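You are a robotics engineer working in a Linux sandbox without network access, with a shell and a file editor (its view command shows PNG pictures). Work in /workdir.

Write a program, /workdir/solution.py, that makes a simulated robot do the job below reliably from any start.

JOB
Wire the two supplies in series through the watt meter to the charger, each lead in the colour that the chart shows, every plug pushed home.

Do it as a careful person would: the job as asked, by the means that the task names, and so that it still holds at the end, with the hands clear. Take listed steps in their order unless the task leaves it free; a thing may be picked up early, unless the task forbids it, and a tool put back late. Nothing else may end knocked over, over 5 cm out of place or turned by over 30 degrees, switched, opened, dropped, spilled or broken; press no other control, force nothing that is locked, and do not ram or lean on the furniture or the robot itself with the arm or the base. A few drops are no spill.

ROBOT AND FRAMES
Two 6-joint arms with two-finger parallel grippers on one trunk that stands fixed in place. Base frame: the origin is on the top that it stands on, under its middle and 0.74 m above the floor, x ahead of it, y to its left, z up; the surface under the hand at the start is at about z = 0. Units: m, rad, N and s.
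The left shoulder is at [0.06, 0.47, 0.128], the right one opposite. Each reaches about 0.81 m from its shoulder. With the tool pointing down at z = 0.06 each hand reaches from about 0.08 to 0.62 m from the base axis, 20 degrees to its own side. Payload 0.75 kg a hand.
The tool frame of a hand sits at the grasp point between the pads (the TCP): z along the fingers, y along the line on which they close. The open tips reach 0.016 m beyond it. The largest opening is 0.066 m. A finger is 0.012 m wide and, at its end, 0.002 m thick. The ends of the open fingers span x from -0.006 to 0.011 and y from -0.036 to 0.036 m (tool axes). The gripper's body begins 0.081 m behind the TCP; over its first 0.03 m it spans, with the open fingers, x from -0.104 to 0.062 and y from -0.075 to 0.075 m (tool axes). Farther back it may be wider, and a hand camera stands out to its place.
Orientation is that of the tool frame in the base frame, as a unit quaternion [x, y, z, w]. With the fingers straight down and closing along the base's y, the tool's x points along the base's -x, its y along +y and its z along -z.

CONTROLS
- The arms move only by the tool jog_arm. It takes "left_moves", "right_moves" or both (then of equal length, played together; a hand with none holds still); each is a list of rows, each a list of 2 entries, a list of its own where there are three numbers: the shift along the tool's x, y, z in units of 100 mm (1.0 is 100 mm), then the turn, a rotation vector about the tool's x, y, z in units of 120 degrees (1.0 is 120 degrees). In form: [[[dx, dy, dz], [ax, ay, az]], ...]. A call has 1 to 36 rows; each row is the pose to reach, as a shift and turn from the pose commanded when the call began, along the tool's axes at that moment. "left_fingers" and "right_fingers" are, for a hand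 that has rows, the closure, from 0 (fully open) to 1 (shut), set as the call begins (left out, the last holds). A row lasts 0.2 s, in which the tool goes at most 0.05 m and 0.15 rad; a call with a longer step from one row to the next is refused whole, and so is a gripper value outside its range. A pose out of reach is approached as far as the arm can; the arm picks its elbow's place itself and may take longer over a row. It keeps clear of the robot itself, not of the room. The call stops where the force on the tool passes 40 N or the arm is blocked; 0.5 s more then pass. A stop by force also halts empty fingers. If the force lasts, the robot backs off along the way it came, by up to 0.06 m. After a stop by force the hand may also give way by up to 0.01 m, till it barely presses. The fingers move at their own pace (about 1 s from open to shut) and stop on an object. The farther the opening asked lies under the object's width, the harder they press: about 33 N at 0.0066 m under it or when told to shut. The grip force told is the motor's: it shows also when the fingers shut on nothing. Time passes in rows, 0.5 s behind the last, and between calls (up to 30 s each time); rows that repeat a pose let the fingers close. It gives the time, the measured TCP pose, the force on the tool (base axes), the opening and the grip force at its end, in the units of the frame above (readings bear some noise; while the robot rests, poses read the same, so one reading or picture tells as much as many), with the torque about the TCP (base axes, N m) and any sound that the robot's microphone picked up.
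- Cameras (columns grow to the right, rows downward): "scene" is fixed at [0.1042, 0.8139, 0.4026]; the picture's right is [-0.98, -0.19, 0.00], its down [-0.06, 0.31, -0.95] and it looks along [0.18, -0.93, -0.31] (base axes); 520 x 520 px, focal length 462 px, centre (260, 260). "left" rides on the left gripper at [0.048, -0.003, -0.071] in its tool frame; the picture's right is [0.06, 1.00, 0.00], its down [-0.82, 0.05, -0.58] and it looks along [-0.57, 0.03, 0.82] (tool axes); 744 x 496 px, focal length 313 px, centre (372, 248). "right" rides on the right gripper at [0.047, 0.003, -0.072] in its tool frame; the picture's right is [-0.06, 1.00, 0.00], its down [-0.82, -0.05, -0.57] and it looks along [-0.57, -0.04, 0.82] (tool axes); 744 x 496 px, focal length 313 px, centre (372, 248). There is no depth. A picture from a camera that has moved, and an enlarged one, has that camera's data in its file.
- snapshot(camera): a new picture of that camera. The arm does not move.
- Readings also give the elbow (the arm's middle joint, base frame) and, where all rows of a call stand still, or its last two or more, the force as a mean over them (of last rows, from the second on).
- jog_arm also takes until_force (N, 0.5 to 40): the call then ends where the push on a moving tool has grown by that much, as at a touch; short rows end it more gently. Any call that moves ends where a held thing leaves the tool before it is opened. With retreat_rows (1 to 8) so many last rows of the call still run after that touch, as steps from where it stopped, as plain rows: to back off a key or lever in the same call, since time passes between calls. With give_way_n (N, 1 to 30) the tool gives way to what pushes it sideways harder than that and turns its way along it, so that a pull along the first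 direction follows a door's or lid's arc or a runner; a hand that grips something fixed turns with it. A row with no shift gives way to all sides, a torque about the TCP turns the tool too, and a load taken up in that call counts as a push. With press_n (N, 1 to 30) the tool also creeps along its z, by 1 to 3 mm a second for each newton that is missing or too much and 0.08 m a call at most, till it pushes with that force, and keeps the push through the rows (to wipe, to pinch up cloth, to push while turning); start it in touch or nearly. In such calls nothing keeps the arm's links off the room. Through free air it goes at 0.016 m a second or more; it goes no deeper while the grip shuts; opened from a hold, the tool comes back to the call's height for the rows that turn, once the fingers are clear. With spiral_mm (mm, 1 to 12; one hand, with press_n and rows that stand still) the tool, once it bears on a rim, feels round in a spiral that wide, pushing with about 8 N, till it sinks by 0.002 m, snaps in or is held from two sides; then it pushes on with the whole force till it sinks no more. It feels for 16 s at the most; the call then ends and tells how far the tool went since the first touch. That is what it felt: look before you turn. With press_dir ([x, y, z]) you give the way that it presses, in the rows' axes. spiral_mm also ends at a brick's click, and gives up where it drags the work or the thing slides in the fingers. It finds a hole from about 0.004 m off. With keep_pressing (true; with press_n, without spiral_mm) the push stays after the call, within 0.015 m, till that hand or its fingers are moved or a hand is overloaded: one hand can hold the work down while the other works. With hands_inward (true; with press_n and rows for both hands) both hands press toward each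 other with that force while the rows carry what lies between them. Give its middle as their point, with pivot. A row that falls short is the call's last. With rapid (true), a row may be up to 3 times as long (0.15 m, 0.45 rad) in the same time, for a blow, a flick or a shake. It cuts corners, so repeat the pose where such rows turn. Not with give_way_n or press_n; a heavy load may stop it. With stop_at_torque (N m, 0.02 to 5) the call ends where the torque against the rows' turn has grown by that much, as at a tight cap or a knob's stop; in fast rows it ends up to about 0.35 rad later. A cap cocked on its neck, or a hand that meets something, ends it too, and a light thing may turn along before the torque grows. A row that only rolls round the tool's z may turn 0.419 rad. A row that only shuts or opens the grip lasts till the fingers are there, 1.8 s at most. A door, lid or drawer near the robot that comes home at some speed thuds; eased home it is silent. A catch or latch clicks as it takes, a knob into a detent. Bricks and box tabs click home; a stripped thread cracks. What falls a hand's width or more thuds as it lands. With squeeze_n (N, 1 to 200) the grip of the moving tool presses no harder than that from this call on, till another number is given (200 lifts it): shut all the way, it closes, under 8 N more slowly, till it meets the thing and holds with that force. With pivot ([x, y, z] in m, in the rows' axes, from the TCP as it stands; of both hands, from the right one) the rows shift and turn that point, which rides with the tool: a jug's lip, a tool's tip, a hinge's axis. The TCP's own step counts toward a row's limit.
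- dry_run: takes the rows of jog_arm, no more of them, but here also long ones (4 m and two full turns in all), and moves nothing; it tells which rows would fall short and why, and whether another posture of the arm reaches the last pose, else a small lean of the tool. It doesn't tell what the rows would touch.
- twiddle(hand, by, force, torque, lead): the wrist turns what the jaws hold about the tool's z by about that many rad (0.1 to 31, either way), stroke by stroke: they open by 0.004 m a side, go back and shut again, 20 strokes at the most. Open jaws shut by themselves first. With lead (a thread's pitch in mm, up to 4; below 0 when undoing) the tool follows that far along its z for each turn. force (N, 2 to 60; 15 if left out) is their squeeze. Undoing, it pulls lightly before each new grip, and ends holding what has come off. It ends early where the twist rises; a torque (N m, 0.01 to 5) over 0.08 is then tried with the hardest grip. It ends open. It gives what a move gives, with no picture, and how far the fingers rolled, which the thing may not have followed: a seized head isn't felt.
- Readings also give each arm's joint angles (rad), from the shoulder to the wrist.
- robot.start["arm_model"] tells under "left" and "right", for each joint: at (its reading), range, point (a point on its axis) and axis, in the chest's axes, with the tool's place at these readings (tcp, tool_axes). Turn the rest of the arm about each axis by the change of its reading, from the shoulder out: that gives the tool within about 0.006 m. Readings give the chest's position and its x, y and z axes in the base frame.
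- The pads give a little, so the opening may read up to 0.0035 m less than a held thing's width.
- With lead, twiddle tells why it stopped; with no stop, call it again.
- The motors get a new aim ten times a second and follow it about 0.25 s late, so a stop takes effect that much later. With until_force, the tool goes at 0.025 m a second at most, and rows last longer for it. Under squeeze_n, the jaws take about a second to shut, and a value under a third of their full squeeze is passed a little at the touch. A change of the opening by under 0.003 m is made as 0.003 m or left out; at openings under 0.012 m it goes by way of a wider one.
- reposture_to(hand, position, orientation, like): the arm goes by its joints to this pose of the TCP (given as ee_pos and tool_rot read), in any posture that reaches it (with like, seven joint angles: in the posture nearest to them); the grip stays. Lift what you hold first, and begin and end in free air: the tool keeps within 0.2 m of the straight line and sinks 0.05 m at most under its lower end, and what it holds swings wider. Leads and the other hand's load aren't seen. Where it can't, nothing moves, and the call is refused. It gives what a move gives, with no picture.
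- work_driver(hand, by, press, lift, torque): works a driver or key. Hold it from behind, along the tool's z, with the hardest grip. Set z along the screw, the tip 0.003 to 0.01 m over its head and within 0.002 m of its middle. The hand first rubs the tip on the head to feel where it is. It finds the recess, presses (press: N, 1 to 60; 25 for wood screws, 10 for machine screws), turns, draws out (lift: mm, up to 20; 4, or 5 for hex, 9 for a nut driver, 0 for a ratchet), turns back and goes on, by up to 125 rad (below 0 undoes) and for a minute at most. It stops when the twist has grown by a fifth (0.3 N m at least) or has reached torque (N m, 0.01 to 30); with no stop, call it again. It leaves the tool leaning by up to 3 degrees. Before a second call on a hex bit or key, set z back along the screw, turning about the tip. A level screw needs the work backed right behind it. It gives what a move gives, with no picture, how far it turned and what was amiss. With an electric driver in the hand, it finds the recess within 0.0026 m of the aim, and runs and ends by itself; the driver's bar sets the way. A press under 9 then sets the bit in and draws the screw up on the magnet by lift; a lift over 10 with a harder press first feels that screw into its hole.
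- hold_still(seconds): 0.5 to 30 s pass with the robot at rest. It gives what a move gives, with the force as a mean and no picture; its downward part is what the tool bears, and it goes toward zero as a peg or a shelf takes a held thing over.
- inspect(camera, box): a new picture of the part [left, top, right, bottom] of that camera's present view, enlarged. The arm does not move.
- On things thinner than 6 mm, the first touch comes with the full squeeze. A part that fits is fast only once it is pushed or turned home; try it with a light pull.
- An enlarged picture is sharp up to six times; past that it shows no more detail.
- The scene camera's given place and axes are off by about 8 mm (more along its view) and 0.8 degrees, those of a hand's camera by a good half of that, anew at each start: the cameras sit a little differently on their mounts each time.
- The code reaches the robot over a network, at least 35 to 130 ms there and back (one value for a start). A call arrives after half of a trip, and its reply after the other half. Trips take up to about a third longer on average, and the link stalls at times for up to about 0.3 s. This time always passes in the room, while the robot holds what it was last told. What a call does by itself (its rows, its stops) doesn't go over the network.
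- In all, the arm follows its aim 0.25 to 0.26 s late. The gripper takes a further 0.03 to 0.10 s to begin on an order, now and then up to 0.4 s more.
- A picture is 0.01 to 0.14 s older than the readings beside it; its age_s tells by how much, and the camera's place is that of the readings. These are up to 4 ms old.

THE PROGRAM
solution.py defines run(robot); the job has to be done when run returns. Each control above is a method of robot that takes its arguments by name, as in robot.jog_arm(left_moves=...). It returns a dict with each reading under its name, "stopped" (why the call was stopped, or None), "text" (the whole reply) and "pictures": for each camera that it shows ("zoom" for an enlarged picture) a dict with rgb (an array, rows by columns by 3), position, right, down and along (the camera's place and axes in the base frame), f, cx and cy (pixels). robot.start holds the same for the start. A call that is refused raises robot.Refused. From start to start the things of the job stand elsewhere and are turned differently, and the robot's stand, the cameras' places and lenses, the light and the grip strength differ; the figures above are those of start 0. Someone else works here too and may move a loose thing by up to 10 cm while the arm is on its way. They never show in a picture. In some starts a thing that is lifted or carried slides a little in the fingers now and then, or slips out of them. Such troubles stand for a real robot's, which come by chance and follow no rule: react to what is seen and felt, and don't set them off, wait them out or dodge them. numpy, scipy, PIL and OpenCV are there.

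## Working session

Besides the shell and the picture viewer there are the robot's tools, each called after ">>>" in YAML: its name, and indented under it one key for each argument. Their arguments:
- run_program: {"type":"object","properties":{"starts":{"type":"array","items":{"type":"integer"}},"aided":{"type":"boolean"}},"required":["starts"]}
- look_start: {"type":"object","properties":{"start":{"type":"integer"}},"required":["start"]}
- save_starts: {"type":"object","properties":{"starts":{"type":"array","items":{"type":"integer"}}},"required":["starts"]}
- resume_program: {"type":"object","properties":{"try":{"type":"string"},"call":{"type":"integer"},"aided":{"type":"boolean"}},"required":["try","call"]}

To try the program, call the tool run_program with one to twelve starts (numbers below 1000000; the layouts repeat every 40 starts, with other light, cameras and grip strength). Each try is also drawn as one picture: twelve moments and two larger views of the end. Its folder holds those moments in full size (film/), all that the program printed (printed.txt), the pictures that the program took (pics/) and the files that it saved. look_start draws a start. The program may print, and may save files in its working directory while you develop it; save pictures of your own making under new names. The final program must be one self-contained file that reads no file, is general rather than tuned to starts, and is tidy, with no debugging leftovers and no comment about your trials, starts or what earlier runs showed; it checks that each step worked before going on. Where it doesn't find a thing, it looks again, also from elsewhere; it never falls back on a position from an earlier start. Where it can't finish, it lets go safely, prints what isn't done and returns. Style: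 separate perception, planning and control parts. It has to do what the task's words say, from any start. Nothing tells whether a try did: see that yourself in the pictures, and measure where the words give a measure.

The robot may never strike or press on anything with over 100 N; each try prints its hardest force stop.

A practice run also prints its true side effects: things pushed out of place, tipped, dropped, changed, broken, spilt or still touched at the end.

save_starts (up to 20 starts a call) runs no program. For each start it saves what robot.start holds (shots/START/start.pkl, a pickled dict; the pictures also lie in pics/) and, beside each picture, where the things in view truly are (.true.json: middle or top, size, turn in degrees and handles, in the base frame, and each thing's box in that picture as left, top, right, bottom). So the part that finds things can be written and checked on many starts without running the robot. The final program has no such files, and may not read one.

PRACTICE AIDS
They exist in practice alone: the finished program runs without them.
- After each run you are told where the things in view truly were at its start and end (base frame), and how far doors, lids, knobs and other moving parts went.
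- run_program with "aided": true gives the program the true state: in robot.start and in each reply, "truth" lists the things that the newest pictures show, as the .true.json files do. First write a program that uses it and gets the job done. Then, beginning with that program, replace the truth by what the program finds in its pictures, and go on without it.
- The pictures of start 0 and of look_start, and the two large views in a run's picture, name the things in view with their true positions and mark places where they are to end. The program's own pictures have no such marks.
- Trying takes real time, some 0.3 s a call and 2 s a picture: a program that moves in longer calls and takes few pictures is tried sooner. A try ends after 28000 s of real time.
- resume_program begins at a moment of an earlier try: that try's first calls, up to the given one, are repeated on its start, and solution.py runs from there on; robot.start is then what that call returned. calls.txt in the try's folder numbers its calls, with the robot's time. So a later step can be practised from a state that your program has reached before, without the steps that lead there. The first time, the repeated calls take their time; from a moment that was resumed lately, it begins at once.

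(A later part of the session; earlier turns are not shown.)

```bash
            if grip.awkwardness >= best[0]:
                break
            cost = grip.awkwardness + self.hindrance(bench, plug.mat, anchored, plug.pose, grip)
            cost += 3 * plug.mat.clutter(plug.pose, patch(np.linspace(-60, 0, 21), [0, 3]), but=plug.colour)
            if cost < best[0] and self.comes_down_on(hand, grip.tool(plug.pose)):
                best = (cost, grip)
        return best

    @staticmethod
    def comes_down_on(hand, tool):
        return hand.reaches(tool, tool.shifted([0, 0, 0.07]))

    def hindrance(self, bench, mat, anchored, place, grip, half_width=BODY_HALF):
        """A cost for what the hand would hit, come down on or shut in when it grips at a place."""
        tool = grip.tool(place)
        room = clearance(bench, tool, grip.opening)
        if room < 2 * MM:
            return np.inf
        swept = patch(-grip.behind / MM + np.arange(-6, 7, 3), np.arange(half_width / MM + 4.5, grip.opening / 2 / MM + 4.6, 1.5))
        between = box_distances(tool.inverse(anchored), [-0.008, -grip.opening / 2, -0.08], [0.012, grip.opening / 2, 0.02])
        repeats = sum(0.3 * (np.linalg.norm(tool.p - other.p) < 0.02)
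                      + 0.8 * np.exp(-(np.linalg.norm(tool.twist_from(other) * np.repeat([1, 0.02], 3)) / 0.004) ** 2)
                      for other in self.missed)
        return (10 * mat.clutter(place, swept) + 2 * max(0.0, 1 - room / 0.012) ** 2 + repeats
                + 6 * max(0.0, 1 - between.min(initial=1.0) / (5 * MM)))

    def drag(self, bench, plug, lead):
        """The step that drags a plug into the open by its cable. None if there is none."""
        cable, anchored = bench.cable(plug.mat, plug), bench.anchored(plug)
        grips = []
        for index, hand, way in itertools.product(range(3, 30, 2), self.hands, (1, -1)):
            along = way * (cable[index - 2] - cable[index + 2])
            place = Pose.flat(*cable[index, :2], np.arctan2(along[1], along[0]), CABLE_RADIUS)
            others = anchored[np.linalg.norm(anchored[:, None] - cable[:index + 8], axis=2).min(1) > 4 * MM]
            cost = 0.03 * index + 0.2 * abs(place.yaw) + self.hindrance(bench, plug.mat, others, place, CABLE_GRIP, CABLE_RADIUS)
            if cable[index, 2] < 0.015 and hand.near(place.p) and np.isfinite(cost):
                grips.append((cost + 0.2 * (hand.sign * place.p[1] < 0), index, hand, place))
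        for cost, index, hand, place in sorted(grips, key=lambda entry: entry[0]):
            tool, steps = CABLE_GRIP.tool(place), []
            if not self.comes_down_on(hand, tool):
                continue
            for length, turn in itertools.product((0.035, 0.06), np.arange(0, 360, 30) * DEG):
                shift = length * np.array([np.cos(turn), np.sin(turn), 0])
                pushing = max(0.0, unit(shift) @ unit(cable[index - 2] - cable[index + 2]))
                taut = any(mate.socket and np.linalg.norm(place.p + shift - mate.tail) > CABLE_LENGTH - index * CABLE_STEP - 0.03
                           for mate in lead)
                after = self.hindrance(bench, plug.mat, anchored, plug.pose.shifted(shift), Grip())
                if not taut and np.isfinite(after) and clearance(bench, tool.shifted(shift), 0.01) > 0.01 and hand.reaches(tool.shifted(shift)):
                    steps.append(Step(DRAG_COST + cost + 0.5 * after + pushing, hand, plug, CABLE_GRIP, on_cable=place, shift=shift))
            if steps:
                return min(steps, key=lambda step: step.cost)
        return None

'''+s[b:]
s=s.replace("GRIP_POINT = FINGERTIP","DRAG_COST = 2.5\nGRIP_POINT = FINGERTIP")
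s=s.replace('''        place[2] = max(place[2], BODY_HALF)
''','''        place[2] = max(place[2], BODY_HALF if self.behind else 4 * MM)
''')
s=s.replace('''def upright(held):
    """A held plug's pose in the tool's frame, rolled about its axis to lie square to the pads."""
''','''def between_pads(plug):
    """Where shutting fingers put a plug that lies at this pose in the tool's frame."""
    along = unit(plug.R[:, 0] * [1, 0, 1])
    return Pose(plug.p * [1, 0, 1], np.column_stack([along, [0, 1, 0], np.cross(along, [0, 1, 0])]))


def upright(held):
    """A held plug's pose in the tool's frame, rolled about its axis to lie square to the pads."""
''')
open('src/k_plan.py','w').write(s)

sub('src/m_arm.py',
('''    def behind_camera(''','''    def carry(self, pose):
        """Take what the hand holds to a pose, bit by bit. If it snags, go back to the start."""
        start, first, last = self.pose, self.arm.angles, self.needed(pose)
        stops = self.arm.line(first, last, 0.006)
        for stop in stops[:-2][3::4] + [last]:
            moved = self.arm.move([stop], 0.013)
            if self.opening < 0.5 * MM or (not moved and "left the tool" in self.robot.reading["text"]):
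                raise Setback("the lead slipped out of the hand")
            if not moved or np.linalg.norm(self.arm.told("wrist_force")) > SNAG_FORCE:
                note("snag", np.round(self.arm.told("wrist_force")), self.pose.p * 1000)
                self.go(start, speed=0.015)
                raise Setback("the lead snagged")

    def behind_camera('''),
("JOINT_FRICTION =","SNAG_FORCE = 13.0\nJOINT_FRICTION ="))
E
cat > src/o_lookout.py <<'E'


# ======================================================================================
# Control: looking round
# ======================================================================================

STATION = np.array([0.25, 0.2, 0.55])  # Where the left camera looks down from; the right one opposite.
# Where the left camera sees most of the panel from: its place, and the hand's yaw and pitch in degrees.
PANEL_VIEWS = (([0.13, 0.18, 0.2], -10, 38), ([0.14, 0.03, 0.2], 5, 38), ([0.16, 0.1, 0.18], 0, 42),
               ([0.17, 0.22, 0.22], -20, 35), ([0.12, 0.08, 0.24], 0, 35))


class Lookout:
    """Takes the hands' cameras to where they see the mat and the panel."""

    def __init__(self, hands, calibration):
        self.hands, self.calibration = hands, calibration
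        self.map_shifts = {hand.side: np.zeros(3) for hand in hands}

    @property
    def rig(self):
        return self.calibration.rig

    def park(self, hand, shift=(0, 0, 0)):
        """Take a hand high up, to where its camera sees its half of the mat between the open fingers."""
        if hand.pose.p[2] < 0.13:
            hand.go(hand.pose.shifted([0, 0, 0.14 - hand.pose.p[2]]), speed=0.02)
        tool = hand.behind_camera((STATION + shift) * [1, hand.sign, 1], hand_axes(hand.sign * 90 * DEG, -45 * DEG))
        eye, gap = tool(hand.mount.p), tool(FINGERTIP)
        aim = eye + (gap - eye) * eye[2] / (eye[2] - gap[2])
        hand.go(tool.shifted([STATION[0] + shift[0] - aim[0], 0, 0]), speed=0.046, opening=FULL_OPENING)

    def mat_map(self, hand, shift):
        """A map of a hand's half of the mat, from its station shifted by so much."""
        self.park(hand, shift)
        views = [hand.look(np.array([[x, hand.sign * y, 0] for x in (0.04, 0.46) for y in span]))
                 for span in ((-0.17, 0.17), (0.15, 0.49))]
        for view in views:
            view.camera = view.camera.shifted(self.map_shifts[hand.side])
        return MatMap(views, self.rig, [0.26, hand.sign * 0.16], [0.25, 0.34])

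    def correct_maps(self, mapped, found):
        """Learn how far the maps are off, from a plug that was then seen from close by."""
        miss = (found.middle - mapped.middle) * [1, 1, 0]
        if np.linalg.norm(miss) < 0.01:
            self.map_shifts[mapped.mat.side] += 0.5 * miss

    def search_rig(self, view):
        """Look for the row of sockets at any distance. True if it was found."""
        fixes, before = [], self.calibration.state[-3:].copy()
        for distance in np.arange(0.26, 0.50, 0.03):
            self.calibration.suppose_rig([distance, 0.03, 0.0], [0.015, 0.1, 4 * DEG])
            fix = self.calibration.locate(view)
            if fix:
                fixes.append((sum(fix.support.values()), distance, fix))
        support, distance, fix = max(fixes, key=lambda entry: entry[0], default=(0, 0, None))
        note("search", support, distance)
        if support < 3.0:
            self.calibration.suppose_rig(before, [0.015, 0.015, 2 * DEG])
            return False
        self.calibration.suppose_rig([distance, 0.03, 0.0], [0.05, 0.2, 10 * DEG])
        self.calibration.learn(view, fix)
        return True

    def see_panel(self, view):
        """Measure a view against the sockets and learn from it. None if they aren't made out."""
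        fix = self.calibration.locate(view)
        note("panel", fix and (fix.camera.twist_from(self.calibration.forecast(view)[0]) * np.repeat([1000, 1 / DEG], 3)).round(1), fix and np.round(list(fix.support.values()), 1))
        if fix is None or sum(fix.support.values()) < 1.3:
            return None
        self.calibration.learn(view, fix)
        return fix

    def look_from(self, hand, place, yaw, pitch):
        """A picture with the camera at a place; place and yaw are given as for the left hand."""
        hand.go(hand.behind_camera(np.multiply(place, [1, hand.sign, 1]), hand_axes(hand.sign * yaw * DEG, pitch * DEG)),
                opening=FULL_OPENING)
        return hand.look()

    def find_rig(self, hand):
        """Find the rig wherever it stands, from one place after the other."""
        if not any(self.search_rig(self.look_from(hand, *place)) for place in PANEL_VIEWS):
            raise Setback("the sockets were not found")

    def look_at_sockets(self, hand, along):
        """A view of the sockets round a place along the panel, and its fix. Finds a moved rig again."""
        for attempt in range(3):
            hand.go(self.rig @ Pose([-0.04, along + 0.02 * attempt * hand.sign, 0.125], hand_axes(0, 20 * DEG)), opening=FULL_OPENING)
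            view = hand.look(self.rig(np.array(list(itertools.product((0, -0.05), (along - 0.12, along + 0.12), (0.02, 0.06))))))
            fix = self.see_panel(view)
            if fix:
                return view, fix
            self.find_rig(hand)
        raise Setback("the sockets were not made out")

    def measure_camera(self, hand):
        """Find how a hand's camera truly sits, from its fingertips against the mat."""
        views = [hand.lens]
        for x, y in ((0.14, 0.2), (0.11, 0.17), (0.13, 0.23), (0.10, 0.13), (0.15, 0.26), (0.09, 0.2)):
            views.append(self.look_from(hand, [x, y, 0.18], 0, 0))
            mount = measure_mount(views, hand.told_mount) if len(views) > 3 else None
            if mount:
                hand.mount = mount
                break
        note(hand.side, "mount", len(views), hand.mount.twist_from(hand.told_mount)[:3] * 1000)

    def calibrate(self):
        """Find the rig, and with its sockets each arm's errors."""
        self.park(self.hands[1])
        for hand in self.hands:
            self.measure_camera(hand)
            if hand is self.hands[0]:
                self.find_rig(hand)
            fixes = filter(None, (self.see_panel(self.look_from(hand, *place)) for place in PANEL_VIEWS[hand is self.hands[0]:]))
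            if not list(itertools.islice(fixes, 1 if hand is self.hands[0] else 2)):
                self.find_rig(hand)
            for y in (0.04, 0.18):
                hand.go(Pose([self.rig.p[0] - 0.05, hand.sign * y, 0.095], hand_axes(self.rig.yaw, 22 * DEG)))
                self.see_panel(hand.look())
            self.park(hand)
E
cat > src/p_job.py <<'E'


# ======================================================================================
# Control: the job
# ======================================================================================

MOST_STEPS = 45
CARRY_HEIGHT = 0.075
HOLD_FORCE = 27.0
HOME_GAP = 2.3 * MM  # A plug that stands farther off the panel is not home.
PLUG_BOX = np.array(list(itertools.product((-0.05, 0.03), (-0.025, 0.025), (0.0,))))
SOCKET_BOX = np.array(list(itertools.product((0.0,), (-0.035, 0.035), (-0.014, 0.014))))


class Job:
    """The whole job. `filled` are the sockets with a plug; `standing` gives the gaps of those not home."""

    def __init__(self, robot):
        self.robot, start = Link(robot), robot.start
        chest = Pose(start["chest position"], np.array(start["chest axes"]).T)
        self.calibration = Calibration({side: Chain(start["arm_model"][side], chest) for side in SIDES})
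        self.hands = [Hand(self.robot, side, self.calibration) for side in SIDES]
        self.links = dict(LINKS)
        self.lookout, self.planner = Lookout(self.hands, self.calibration), Planner(self.hands, self.links)
        self.filled, self.standing, self.pressed_again, self.phantoms = set(), {}, [], []

    @property
    def rig(self):
        return self.calibration.rig

    def colour_for(self, socket):
        return next(colour for link, colour in self.links.items() if socket in link)

    def run(self):
        """Do the job, step by step. True if a last look finds every plug home."""
        if not any(self.attempt(self.lookout.calibrate) for _ in range(3)):
            return False
        for _ in range(MOST_STEPS):
            standing = [name for name in self.standing if self.pressed_again.count(name) < 2]
            if standing:
                self.attempt(self.press_again, standing[0])
            elif len(self.filled) < len(SOCKETS):
                self.attempt(self.take_step)
            elif self.attempt(self.check_all) and len(self.filled) == len(SOCKETS) and all(
                    self.pressed_again.count(name) >= 2 for name in self.standing):
                return not self.standing
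        return False

    def attempt(self, action, *arguments):
        """Do something, then clear the hands whether it worked or not. True if it worked."""
        try:
            action(*arguments)
            return True
        except Setback as setback:
            note("SETBACK", setback)
            return False
        finally:
            for hand in self.hands:
                self.clear(hand)

    def clear(self, hand):
        """Let go and take a hand up and away."""
        for back in (0.0, 0.02, 0.05) if hand.pose.p[2] < 0.3 else ():
            try:
                if hand.opening < 0.018:
                    hand.arm.grip(0.024)
                if back:
                    hand.go(hand.pose.shifted([-back, 0, 0.01]), speed=0.01)
                return self.lookout.park(hand)
            except Setback as setback:
                note("SETBACK in clear", setback)
                continue

    def helper_of(self, hand):
        return next(other for other in self.hands if other is not hand)

    # ---- Looking ----

    def survey(self):
        """Map the mat from above, and from other places as long as plugs are missing."""
        maps = []
        for shift in ((0, 0, 0), (0.05, 0.05, 0), (-0.05, -0.04, -0.03)):
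            maps += [self.lookout.mat_map(hand, shift) for hand in self.hands]
            bench = Bench(maps, self.rig, self.links, self.filled, self.phantoms)
            note("bench", bench.sure, " ".join("%s%.2f" % (p.colour[0], p.score) for p in bench.loose), bench=bench)
            if bench.sure:
                break
        return bench

    def check(self, hand, sockets):
        """Look at neighbouring sockets and bring the record of them up to date."""
        view, fix = self.lookout.look_at_sockets(hand, np.mean([socket_point(name)[1] for name in sockets]))
        for name in sockets:
            gap = plug_gap(view, fix.camera, name, self.colour_for(name))
            self.standing.pop(name, None)
            if gap is not None:
                self.filled.add(name)
                if gap > HOME_GAP:
                    self.standing[name] = gap
            elif fix.support.get(name, 0) > 0.8:
                self.filled.discard(name)
            note("state", name, name in self.filled, self.standing.get(name))

    def check_all(self):
        names = list(SOCKETS)
        for pair in zip(names[::2], names[1::2]):
            hand = self.planner.hand_for(self.rig, pair[0])
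            self.clear(self.helper_of(hand))
            self.check(hand, pair)

    # ---- Moving leads ----

    def take_step(self):
        bench = self.survey()
        step = self.planner.next_step(bench)
        if step is None:
            self.phantoms.clear()
            self.planner.missed.clear()
            self.check_all()
            raise Setback("no loose plug is in sight and within reach")
        note("STEP", step.hand.side, step.plug.colour, step.plug.middle[:2] * 1000, round(step.plug.pose.yaw / DEG), step.socket or (step.spot and "spot%s" % (step.spot.p[:2] * 1000).round()) or "drag%s%s" % ((step.on_cable.p[:2] * 1000).round(), (step.shift[:2] * 1000).round()), "cost %.2f" % step.cost, [round(v) for v in (step.grip.behind / MM, step.grip.pitch / DEG, step.grip.roll / DEG, step.grip.yaw / DEG, step.grip.opening / MM)], bench=bench)
        tool = step.grip.tool(step.on_cable or step.plug.pose)
        self.planner.missed.append(tool)
        step.hand.go(tool.shifted([0, 0, 0.13]), tool.shifted([0, 0, 0.07]), speed=0.046)
        if step.on_cable:
            return self.drag(step)
        held, taken_at = self.pick(step)
        try:
            if step.socket:
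                self.plug_in(step.hand, step.plug.colour, held, step.socket)
            else:
                self.lay_down(step.hand, step.spot @ upright(held).inverse)
            self.planner.missed.pop()
        except Setback as setback:
            note("SETBACK", setback)
            if 0.009 < step.hand.opening < 0.016:
                self.lay_down(step.hand, taken_at)
            self.clear(step.hand)
        if step.socket:
            self.check(step.hand, [step.socket])

    def come_down(self, hand, tool, height, opening):
        hand.go(tool.shifted([0, 0, height + 0.015]), tool.shifted([0, 0, height]), speed=0.012, opening=opening)
        note("miss", (hand.pose.p - tool.p - [0, 0, height]) * 1000)

    def pick(self, step):
        """Grip a plug on the mat. Returns its pose in the tool's frame, and the tool's pose."""
        hand, plug = step.hand, step.plug
        for height, reach in ((0.022, 0.025), (0.0, 0.005)):
            plug = plug_from_close(hand.look(plug.pose(PLUG_BOX * 1.3)), self.rig, plug, reach)
            if plug is None:
                self.phantoms.append(step.plug)
                raise Setback("the plug is not where it was")
            note("plug at", (plug.middle - step.plug.middle) * 1000, rotation_vector(step.plug.pose.R.T @ plug.pose.R) / DEG)
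            self.come_down(hand, step.grip.tool(plug.pose), height, step.grip.opening)
        self.lookout.correct_maps(step.plug, plug)
        held = between_pads(hand.pose.inverse @ plug.pose)
        hand.arm.grip(0.0)
        note("opening", hand.opening)
        if abs(hand.opening - 0.012) > 0.0022:
            raise Setback("the fingers didn't shut on the plug alone")
        return held, hand.pose

    def drag(self, step):
        """Take a plug's cable and drag the plug into the open."""
        hand = step.hand
        place = cable_from_close(hand.look(step.on_cable(PLUG_BOX)), self.rig, step.plug.colour, step.on_cable)
        if place is None:
            raise Setback("the cable is not where it was")
        tool = step.grip.tool(place)
        self.come_down(hand, tool, 0.0, step.grip.opening)
        hand.arm.grip(0.0)
        note("cable opening", hand.opening)
        hand.carry(tool.shifted([0, 0, 6 * MM]))
        hand.carry(tool.shifted(step.shift + [0, 0, 6 * MM]))

    def bring(self, hand, tool):
        """Lift a held plug and carry it to above a pose of the tool, round the rig's corner if need be."""
        lifted = hand.pose.shifted([0, 0, CARRY_HEIGHT + 5 * MM - hand.pose.p[2]])
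        above = tool.shifted([0, 0, lifted.p[2] - tool.p[2]])
        near = [pose.shifted(-self.rig.R[:, 0] * max(0.0, self.rig.inverse(pose.p)[0] + 0.055)) for pose in (lifted, above)]
        stops = [hand.pose]
        for stop in (lifted, *near, above):
            if np.abs(stop.twist_from(stops[-1])).max() > 4 * MM and (stop is above or hand.reaches(stop)):
                stops.append(stop)
        for stop in stops[1:]:
            hand.carry(stop)

    def lay_down(self, hand, tool):
        if np.linalg.norm((tool.p - hand.pose.p)[:2]) > 0.01:
            self.bring(hand, tool)
        hand.go(tool.shifted([0, 0, 2 * MM]), speed=0.012)

    # ---- Plugging in ----

    def in_hand(self, view, hand, colour, held):
        held = plug_in_hand(view, colour, held)
        if held is None or hand.opening < 0.009:
            raise Setback("the plug is no longer in the hand")
        note("held", held.p * 1000, np.arctan2(-held.R[2, 0], -held.R[0, 0]) / DEG)
        return held

    def plug_in(self, hand, colour, held, socket):
        """Carry a held plug to its socket, line it up by eye and by touch, and push it home."""
        self.bring(hand, before_socket(self.rig, socket, 0.03) @ upright(held).inverse)
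        held = self.in_hand(hand.look((hand.pose @ held)(PLUG_BOX)), hand, colour, held)
        for _ in range(4):
            held, insertion, sight_line = self.line_up(hand, colour, held, socket)
            if insertion.sound(sight_line) and insertion.enter() and self.press_home(insertion, socket):
                self.filled.add(socket)
                note("CHECK", socket)
                hand.arm.grip(0.026)
                return hand.go(hand.pose.shifted([0, 0, 0.04]), speed=0.015)
            note("RETRY")
            insertion.back_out()
        raise Setback("the plug didn't go home")

    def line_up(self, hand, colour, held, socket):
        """Bring a held plug before its socket and see how the two stand to each other.

        Returns the plug's pose in the tool's frame, the insertion and the line of sight.
        """
        for _ in range(3):
            tools = [before_socket(self.rig, socket, gap) @ upright(held).inverse for gap in (0.017, 0.009)]
            if self.rig.inverse(tools[1](hand_outline(0.012)[-27:]))[:, 2].min() < RIG_HEIGHT + 0.008:
                raise Setback("the plug has turned too far in the fingers")
            hand.go(*tools, speed=0.008)
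            view = hand.look(np.vstack([(hand.pose @ held)([[-0.04, 0, 0]]), self.rig(socket_point(socket) + SOCKET_BOX)]))
            held, fix = self.in_hand(view, hand, colour, held), self.calibration.locate(view)
            if fix is None or fix.support.get(socket, 0) < 0.4:
                note("no rim", fix and fix.support)
                continue
            seen = (fix.camera @ hand.mount.inverse @ held).shifted(-socket_point(socket))
            note("tip", seen(PIN_TIP) * 1000, "axis", seen.R[1:, 0] / DEG)
            if np.linalg.norm(seen(PIN_TIP)[1:]) < 4.5 * MM and np.linalg.norm(seen.R[1:, 0]) < 3 * DEG:
                tip = hand.pose @ Pose(held(PIN_TIP))
                square = tip.moved(np.r_[-self.rig.R @ seen(PIN_TIP), self.rig.R @ np.cross(seen.R[:, 0], [1, 0, 0])])
                insertion = Insertion(hand, self.rig.R, held(PIN_TIP), square @ Pose(-held(PIN_TIP)))
                return held, insertion, unit(square.p - view.camera.p)
            self.calibration.learn(view, fix)
        raise Setback("the socket was not made out")

    def press_home(self, insertion, socket):
        """Push a plug along its axis, harder and harder, till it snaps in. False if it doesn't.

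        Before the push gets hard enough to turn the rig, the other hand holds that down.
        """
        helper, braced = self.helper_of(insertion.hand), False
        turning_force = 10.0 / (abs(socket_point(socket)[1]) + RIG_HALF_WIDTH)
        try:
            for force in np.arange(10, 36, 2.5):
                if insertion.snapped or insertion.depth > PIN_LENGTH + 6 * MM:
                    break
                if not braced and (force > turning_force or insertion.depth > PIN_LENGTH):
                    braced = True
                    self.hold_rig(helper, socket)
                if not insertion.press(force):
                    break
            return insertion.snapped
        finally:
            shift = max(0.0, insertion.depth - PIN_LENGTH)
            insertion.hand.arm.relax()
            self.calibration.loosen_rig(np.array([0.5 * MM, 0.3 * MM, 0.1 * DEG]) * (1 + shift / MM))
            if braced:
                helper.arm.relax()
                self.lookout.park(helper)

    def hold_rig(self, helper, socket):
        """Press the rig onto the mat with the idle hand's fingertips."""
        tool = self.planner.brace(self.rig, helper, socket)
        if tool:
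            helper.go(tool.shifted([0, 0.03 * helper.sign, 0.2]), tool.shifted([0, 0, 0.04]), opening=0.0)
            helper.go(tool.shifted([0, 0, 5 * MM]), speed=0.01)
            for force in (8, HOLD_FORCE):
                helper.arm.push(helper.arm.angles, helper.arm.lag[:, 0], FINGERTIP * [0, 0, 1], [0, 0, -force])
                note("hold", self.rig.inverse(helper.pose(FINGERTIP * [0, 0, 1])) * 1000, np.round(helper.arm.told("wrist_force")))

    def press_again(self, socket):
        """Take hold of a plug that stands off the panel and push it home."""
        note("AGAIN", socket, self.standing[socket])
        self.pressed_again.append(socket)
        hand, plug = self.planner.hand_for(self.rig, socket), self.rig @ Pose(socket_point(socket) - [self.standing[socket], 0, 0])
        tool = Grip().tool(plug)
        hand.go(tool.shifted([0, 0, 0.1]))
        self.come_down(hand, tool, 0.0, 0.024)
        tip = (hand.pose.inverse @ plug)(PIN_TIP)
        hand.arm.grip(0.0)
        if abs(hand.opening - 0.012) < 0.0022:
            mouth = hand.pose.shifted(self.rig.R[:, 0] * (self.standing[socket] - PIN_LENGTH))
            self.press_home(Insertion(hand, self.rig.R, tip, mouth), socket)
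        self.clear(hand)
        self.check(hand, [socket])


def run(robot):
    job = Job(robot)
    if job.run():
        print("All five leads are plugged in, and every plug is home.")
        return
    for name in SOCKETS:
        if name not in job.filled or name in job.standing:
            print(f"Not done: the {job.colour_for(name)} plug for {name} is not home.")
    print("The job could not be finished and checked.")
E
python3 - <<'E'
def sub(path,*pairs):
    s=open(path).read()
    for a,b in pairs:
        assert s.count(a)==1,(path,a,s.count(a))
        s=s.replace(a,b)
    open(path,'w').write(s)
sub('/workdir/src/n_insertion.py',
("        self.travel =","        self.snaps_before = hand.robot.snaps\n        self.travel ="),
('''    @property
    def lag(''','''    @property
    def snapped(self):
        return self.hand.robot.snaps > self.snaps_before

    @property
    def lag('''))
sub('/workdir/src/k_plan.py',
('''    def step_to(''','''    def hand_for(self, rig, socket):
        """The hand on a socket's side."""
        return max(self.hands, key=lambda hand: hand.sign * rig(socket_point(socket))[1])

    def step_to('''))
sub('/workdir/dev.py',
("np.hstack([map_image(m,P) for m in bench.maps[-2:]]))","np.hstack([map_image(m,P,[np.array([m.apparent(p) for p in w]) for (mm,_),w in bench.cables.items() if mm is m]) for m in bench.maps[:2]]))"),
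("print('filled',len(JOB.filled),'steps',sum('STEP' in l for l in NOTES),[l for l in NOTES if 'SETBACK' in l][:6])",
 "print('filled',len(JOB.filled),'steps',sum('STEP' in l for l in NOTES),'retries',sum('RETRY' in l for l in NOTES),'again',sum('AGAIN' in l for l in NOTES),[l.replace('SETBACK ','')[:34] for l in NOTES if 'SETBACK' in l][:6])"))
E
cat > solution.py <<'E'
import sys; sys.path.insert(0,'/workdir')
import dev
from rec import Rec
def run(robot):
    robot=Rec(robot); dev.ROBOT=robot
    dev.MOST_STEPS=20
    job=dev.Job(robot); dev.JOB=job
    try:
        print('result',job.run())
    finally:
        robot.save(); dev.finish()
E
cp solution.py sol_dev.py
cat > tmp/p1.py <<'E'
import dev
from dev import *
# replay the planner on recorded surveys
def bench_at(run,n):
    job,vs,L=load_job(run); ST=pickle.load(open(run+'/states.pkl','rb')); st=[s for s in ST if s[0]==n][-1]
    job.calibration.state=st[1]; H={h.side:h for h in job.hands}
    V=[H[v.side].placed(v) for v in vs if v.n<=n][-4:]
    maps=[MatMap(V[2*k:2*k+2],job.rig,[0.26,h.sign*0.16],[0.25,0.34]) for k,h in enumerate(job.hands)]
    return job,Bench(maps,job.rig,job.links,st[3],[])
t=time.time(); job,b=bench_at('runs/016_start53',222); print(time.time()-t); t=time.time()
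s=job.planner.next_step(b); print(time.time()-t, s.cost,s.hand.side,s.plug.colour,s.plug.middle,s.socket,s.on_cable and s.on_cable.p,s.shift)
cv2.imwrite('tmp/a.png',np.hstack([map_image(m,b.loose,[np.array([m.apparent(p) for p in w]) for (mm,_),w in b.cables.items() if mm is m]) for m in b.maps])[100:])
E
python3 - < tmp/p1.py
```

```text
0 pairings black [4.9 28.6 28.6]
2.5216712951660156
2.2722296714782715 -1.8514176894716559 left black [0.33 0.23 0.01] meter in - None None
```

View /workdir/tmp/a.png

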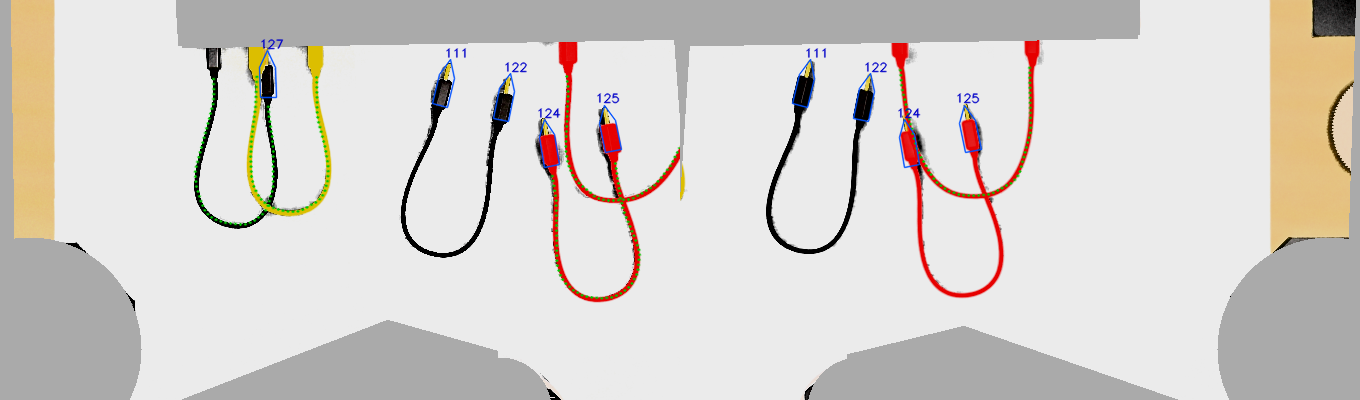

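```bash
cd /workdir && ls && wc -l src/*.py
```

```text
__pycache__
an1.py
an2.py
dev.py
exp1.py
geo1.py
geo2.py
geo3.py
ins.py
jl.py
kin.py
lg.py
lib0.py
m.py
mont.py
old
pics
rec.py
runs
sh.py
shots
sol_dev.py
solution.py
src
start0
t1.py
t10.py
t11.py
t2.py
t3.py
t4.py
t5.py
t6.py
t7.py
t8.py
t9.py
tmp
tr.py
   122 src/a_head.py
    47 src/a_kinematics.py
    65 src/b_view.py
   173 src/c_panel.py
   127 src/d_plug.py
    52 src/e_fingers.py
    74 src/f_calibration.py
   199 src/g_mat.py
   156 src/h_bench.py
   239 src/k_plan.py
   246 src/m_arm.py
    86 src/n_insertion.py
   120 src/o_lookout.py
   303 src/p_job.py
  2009 total
```

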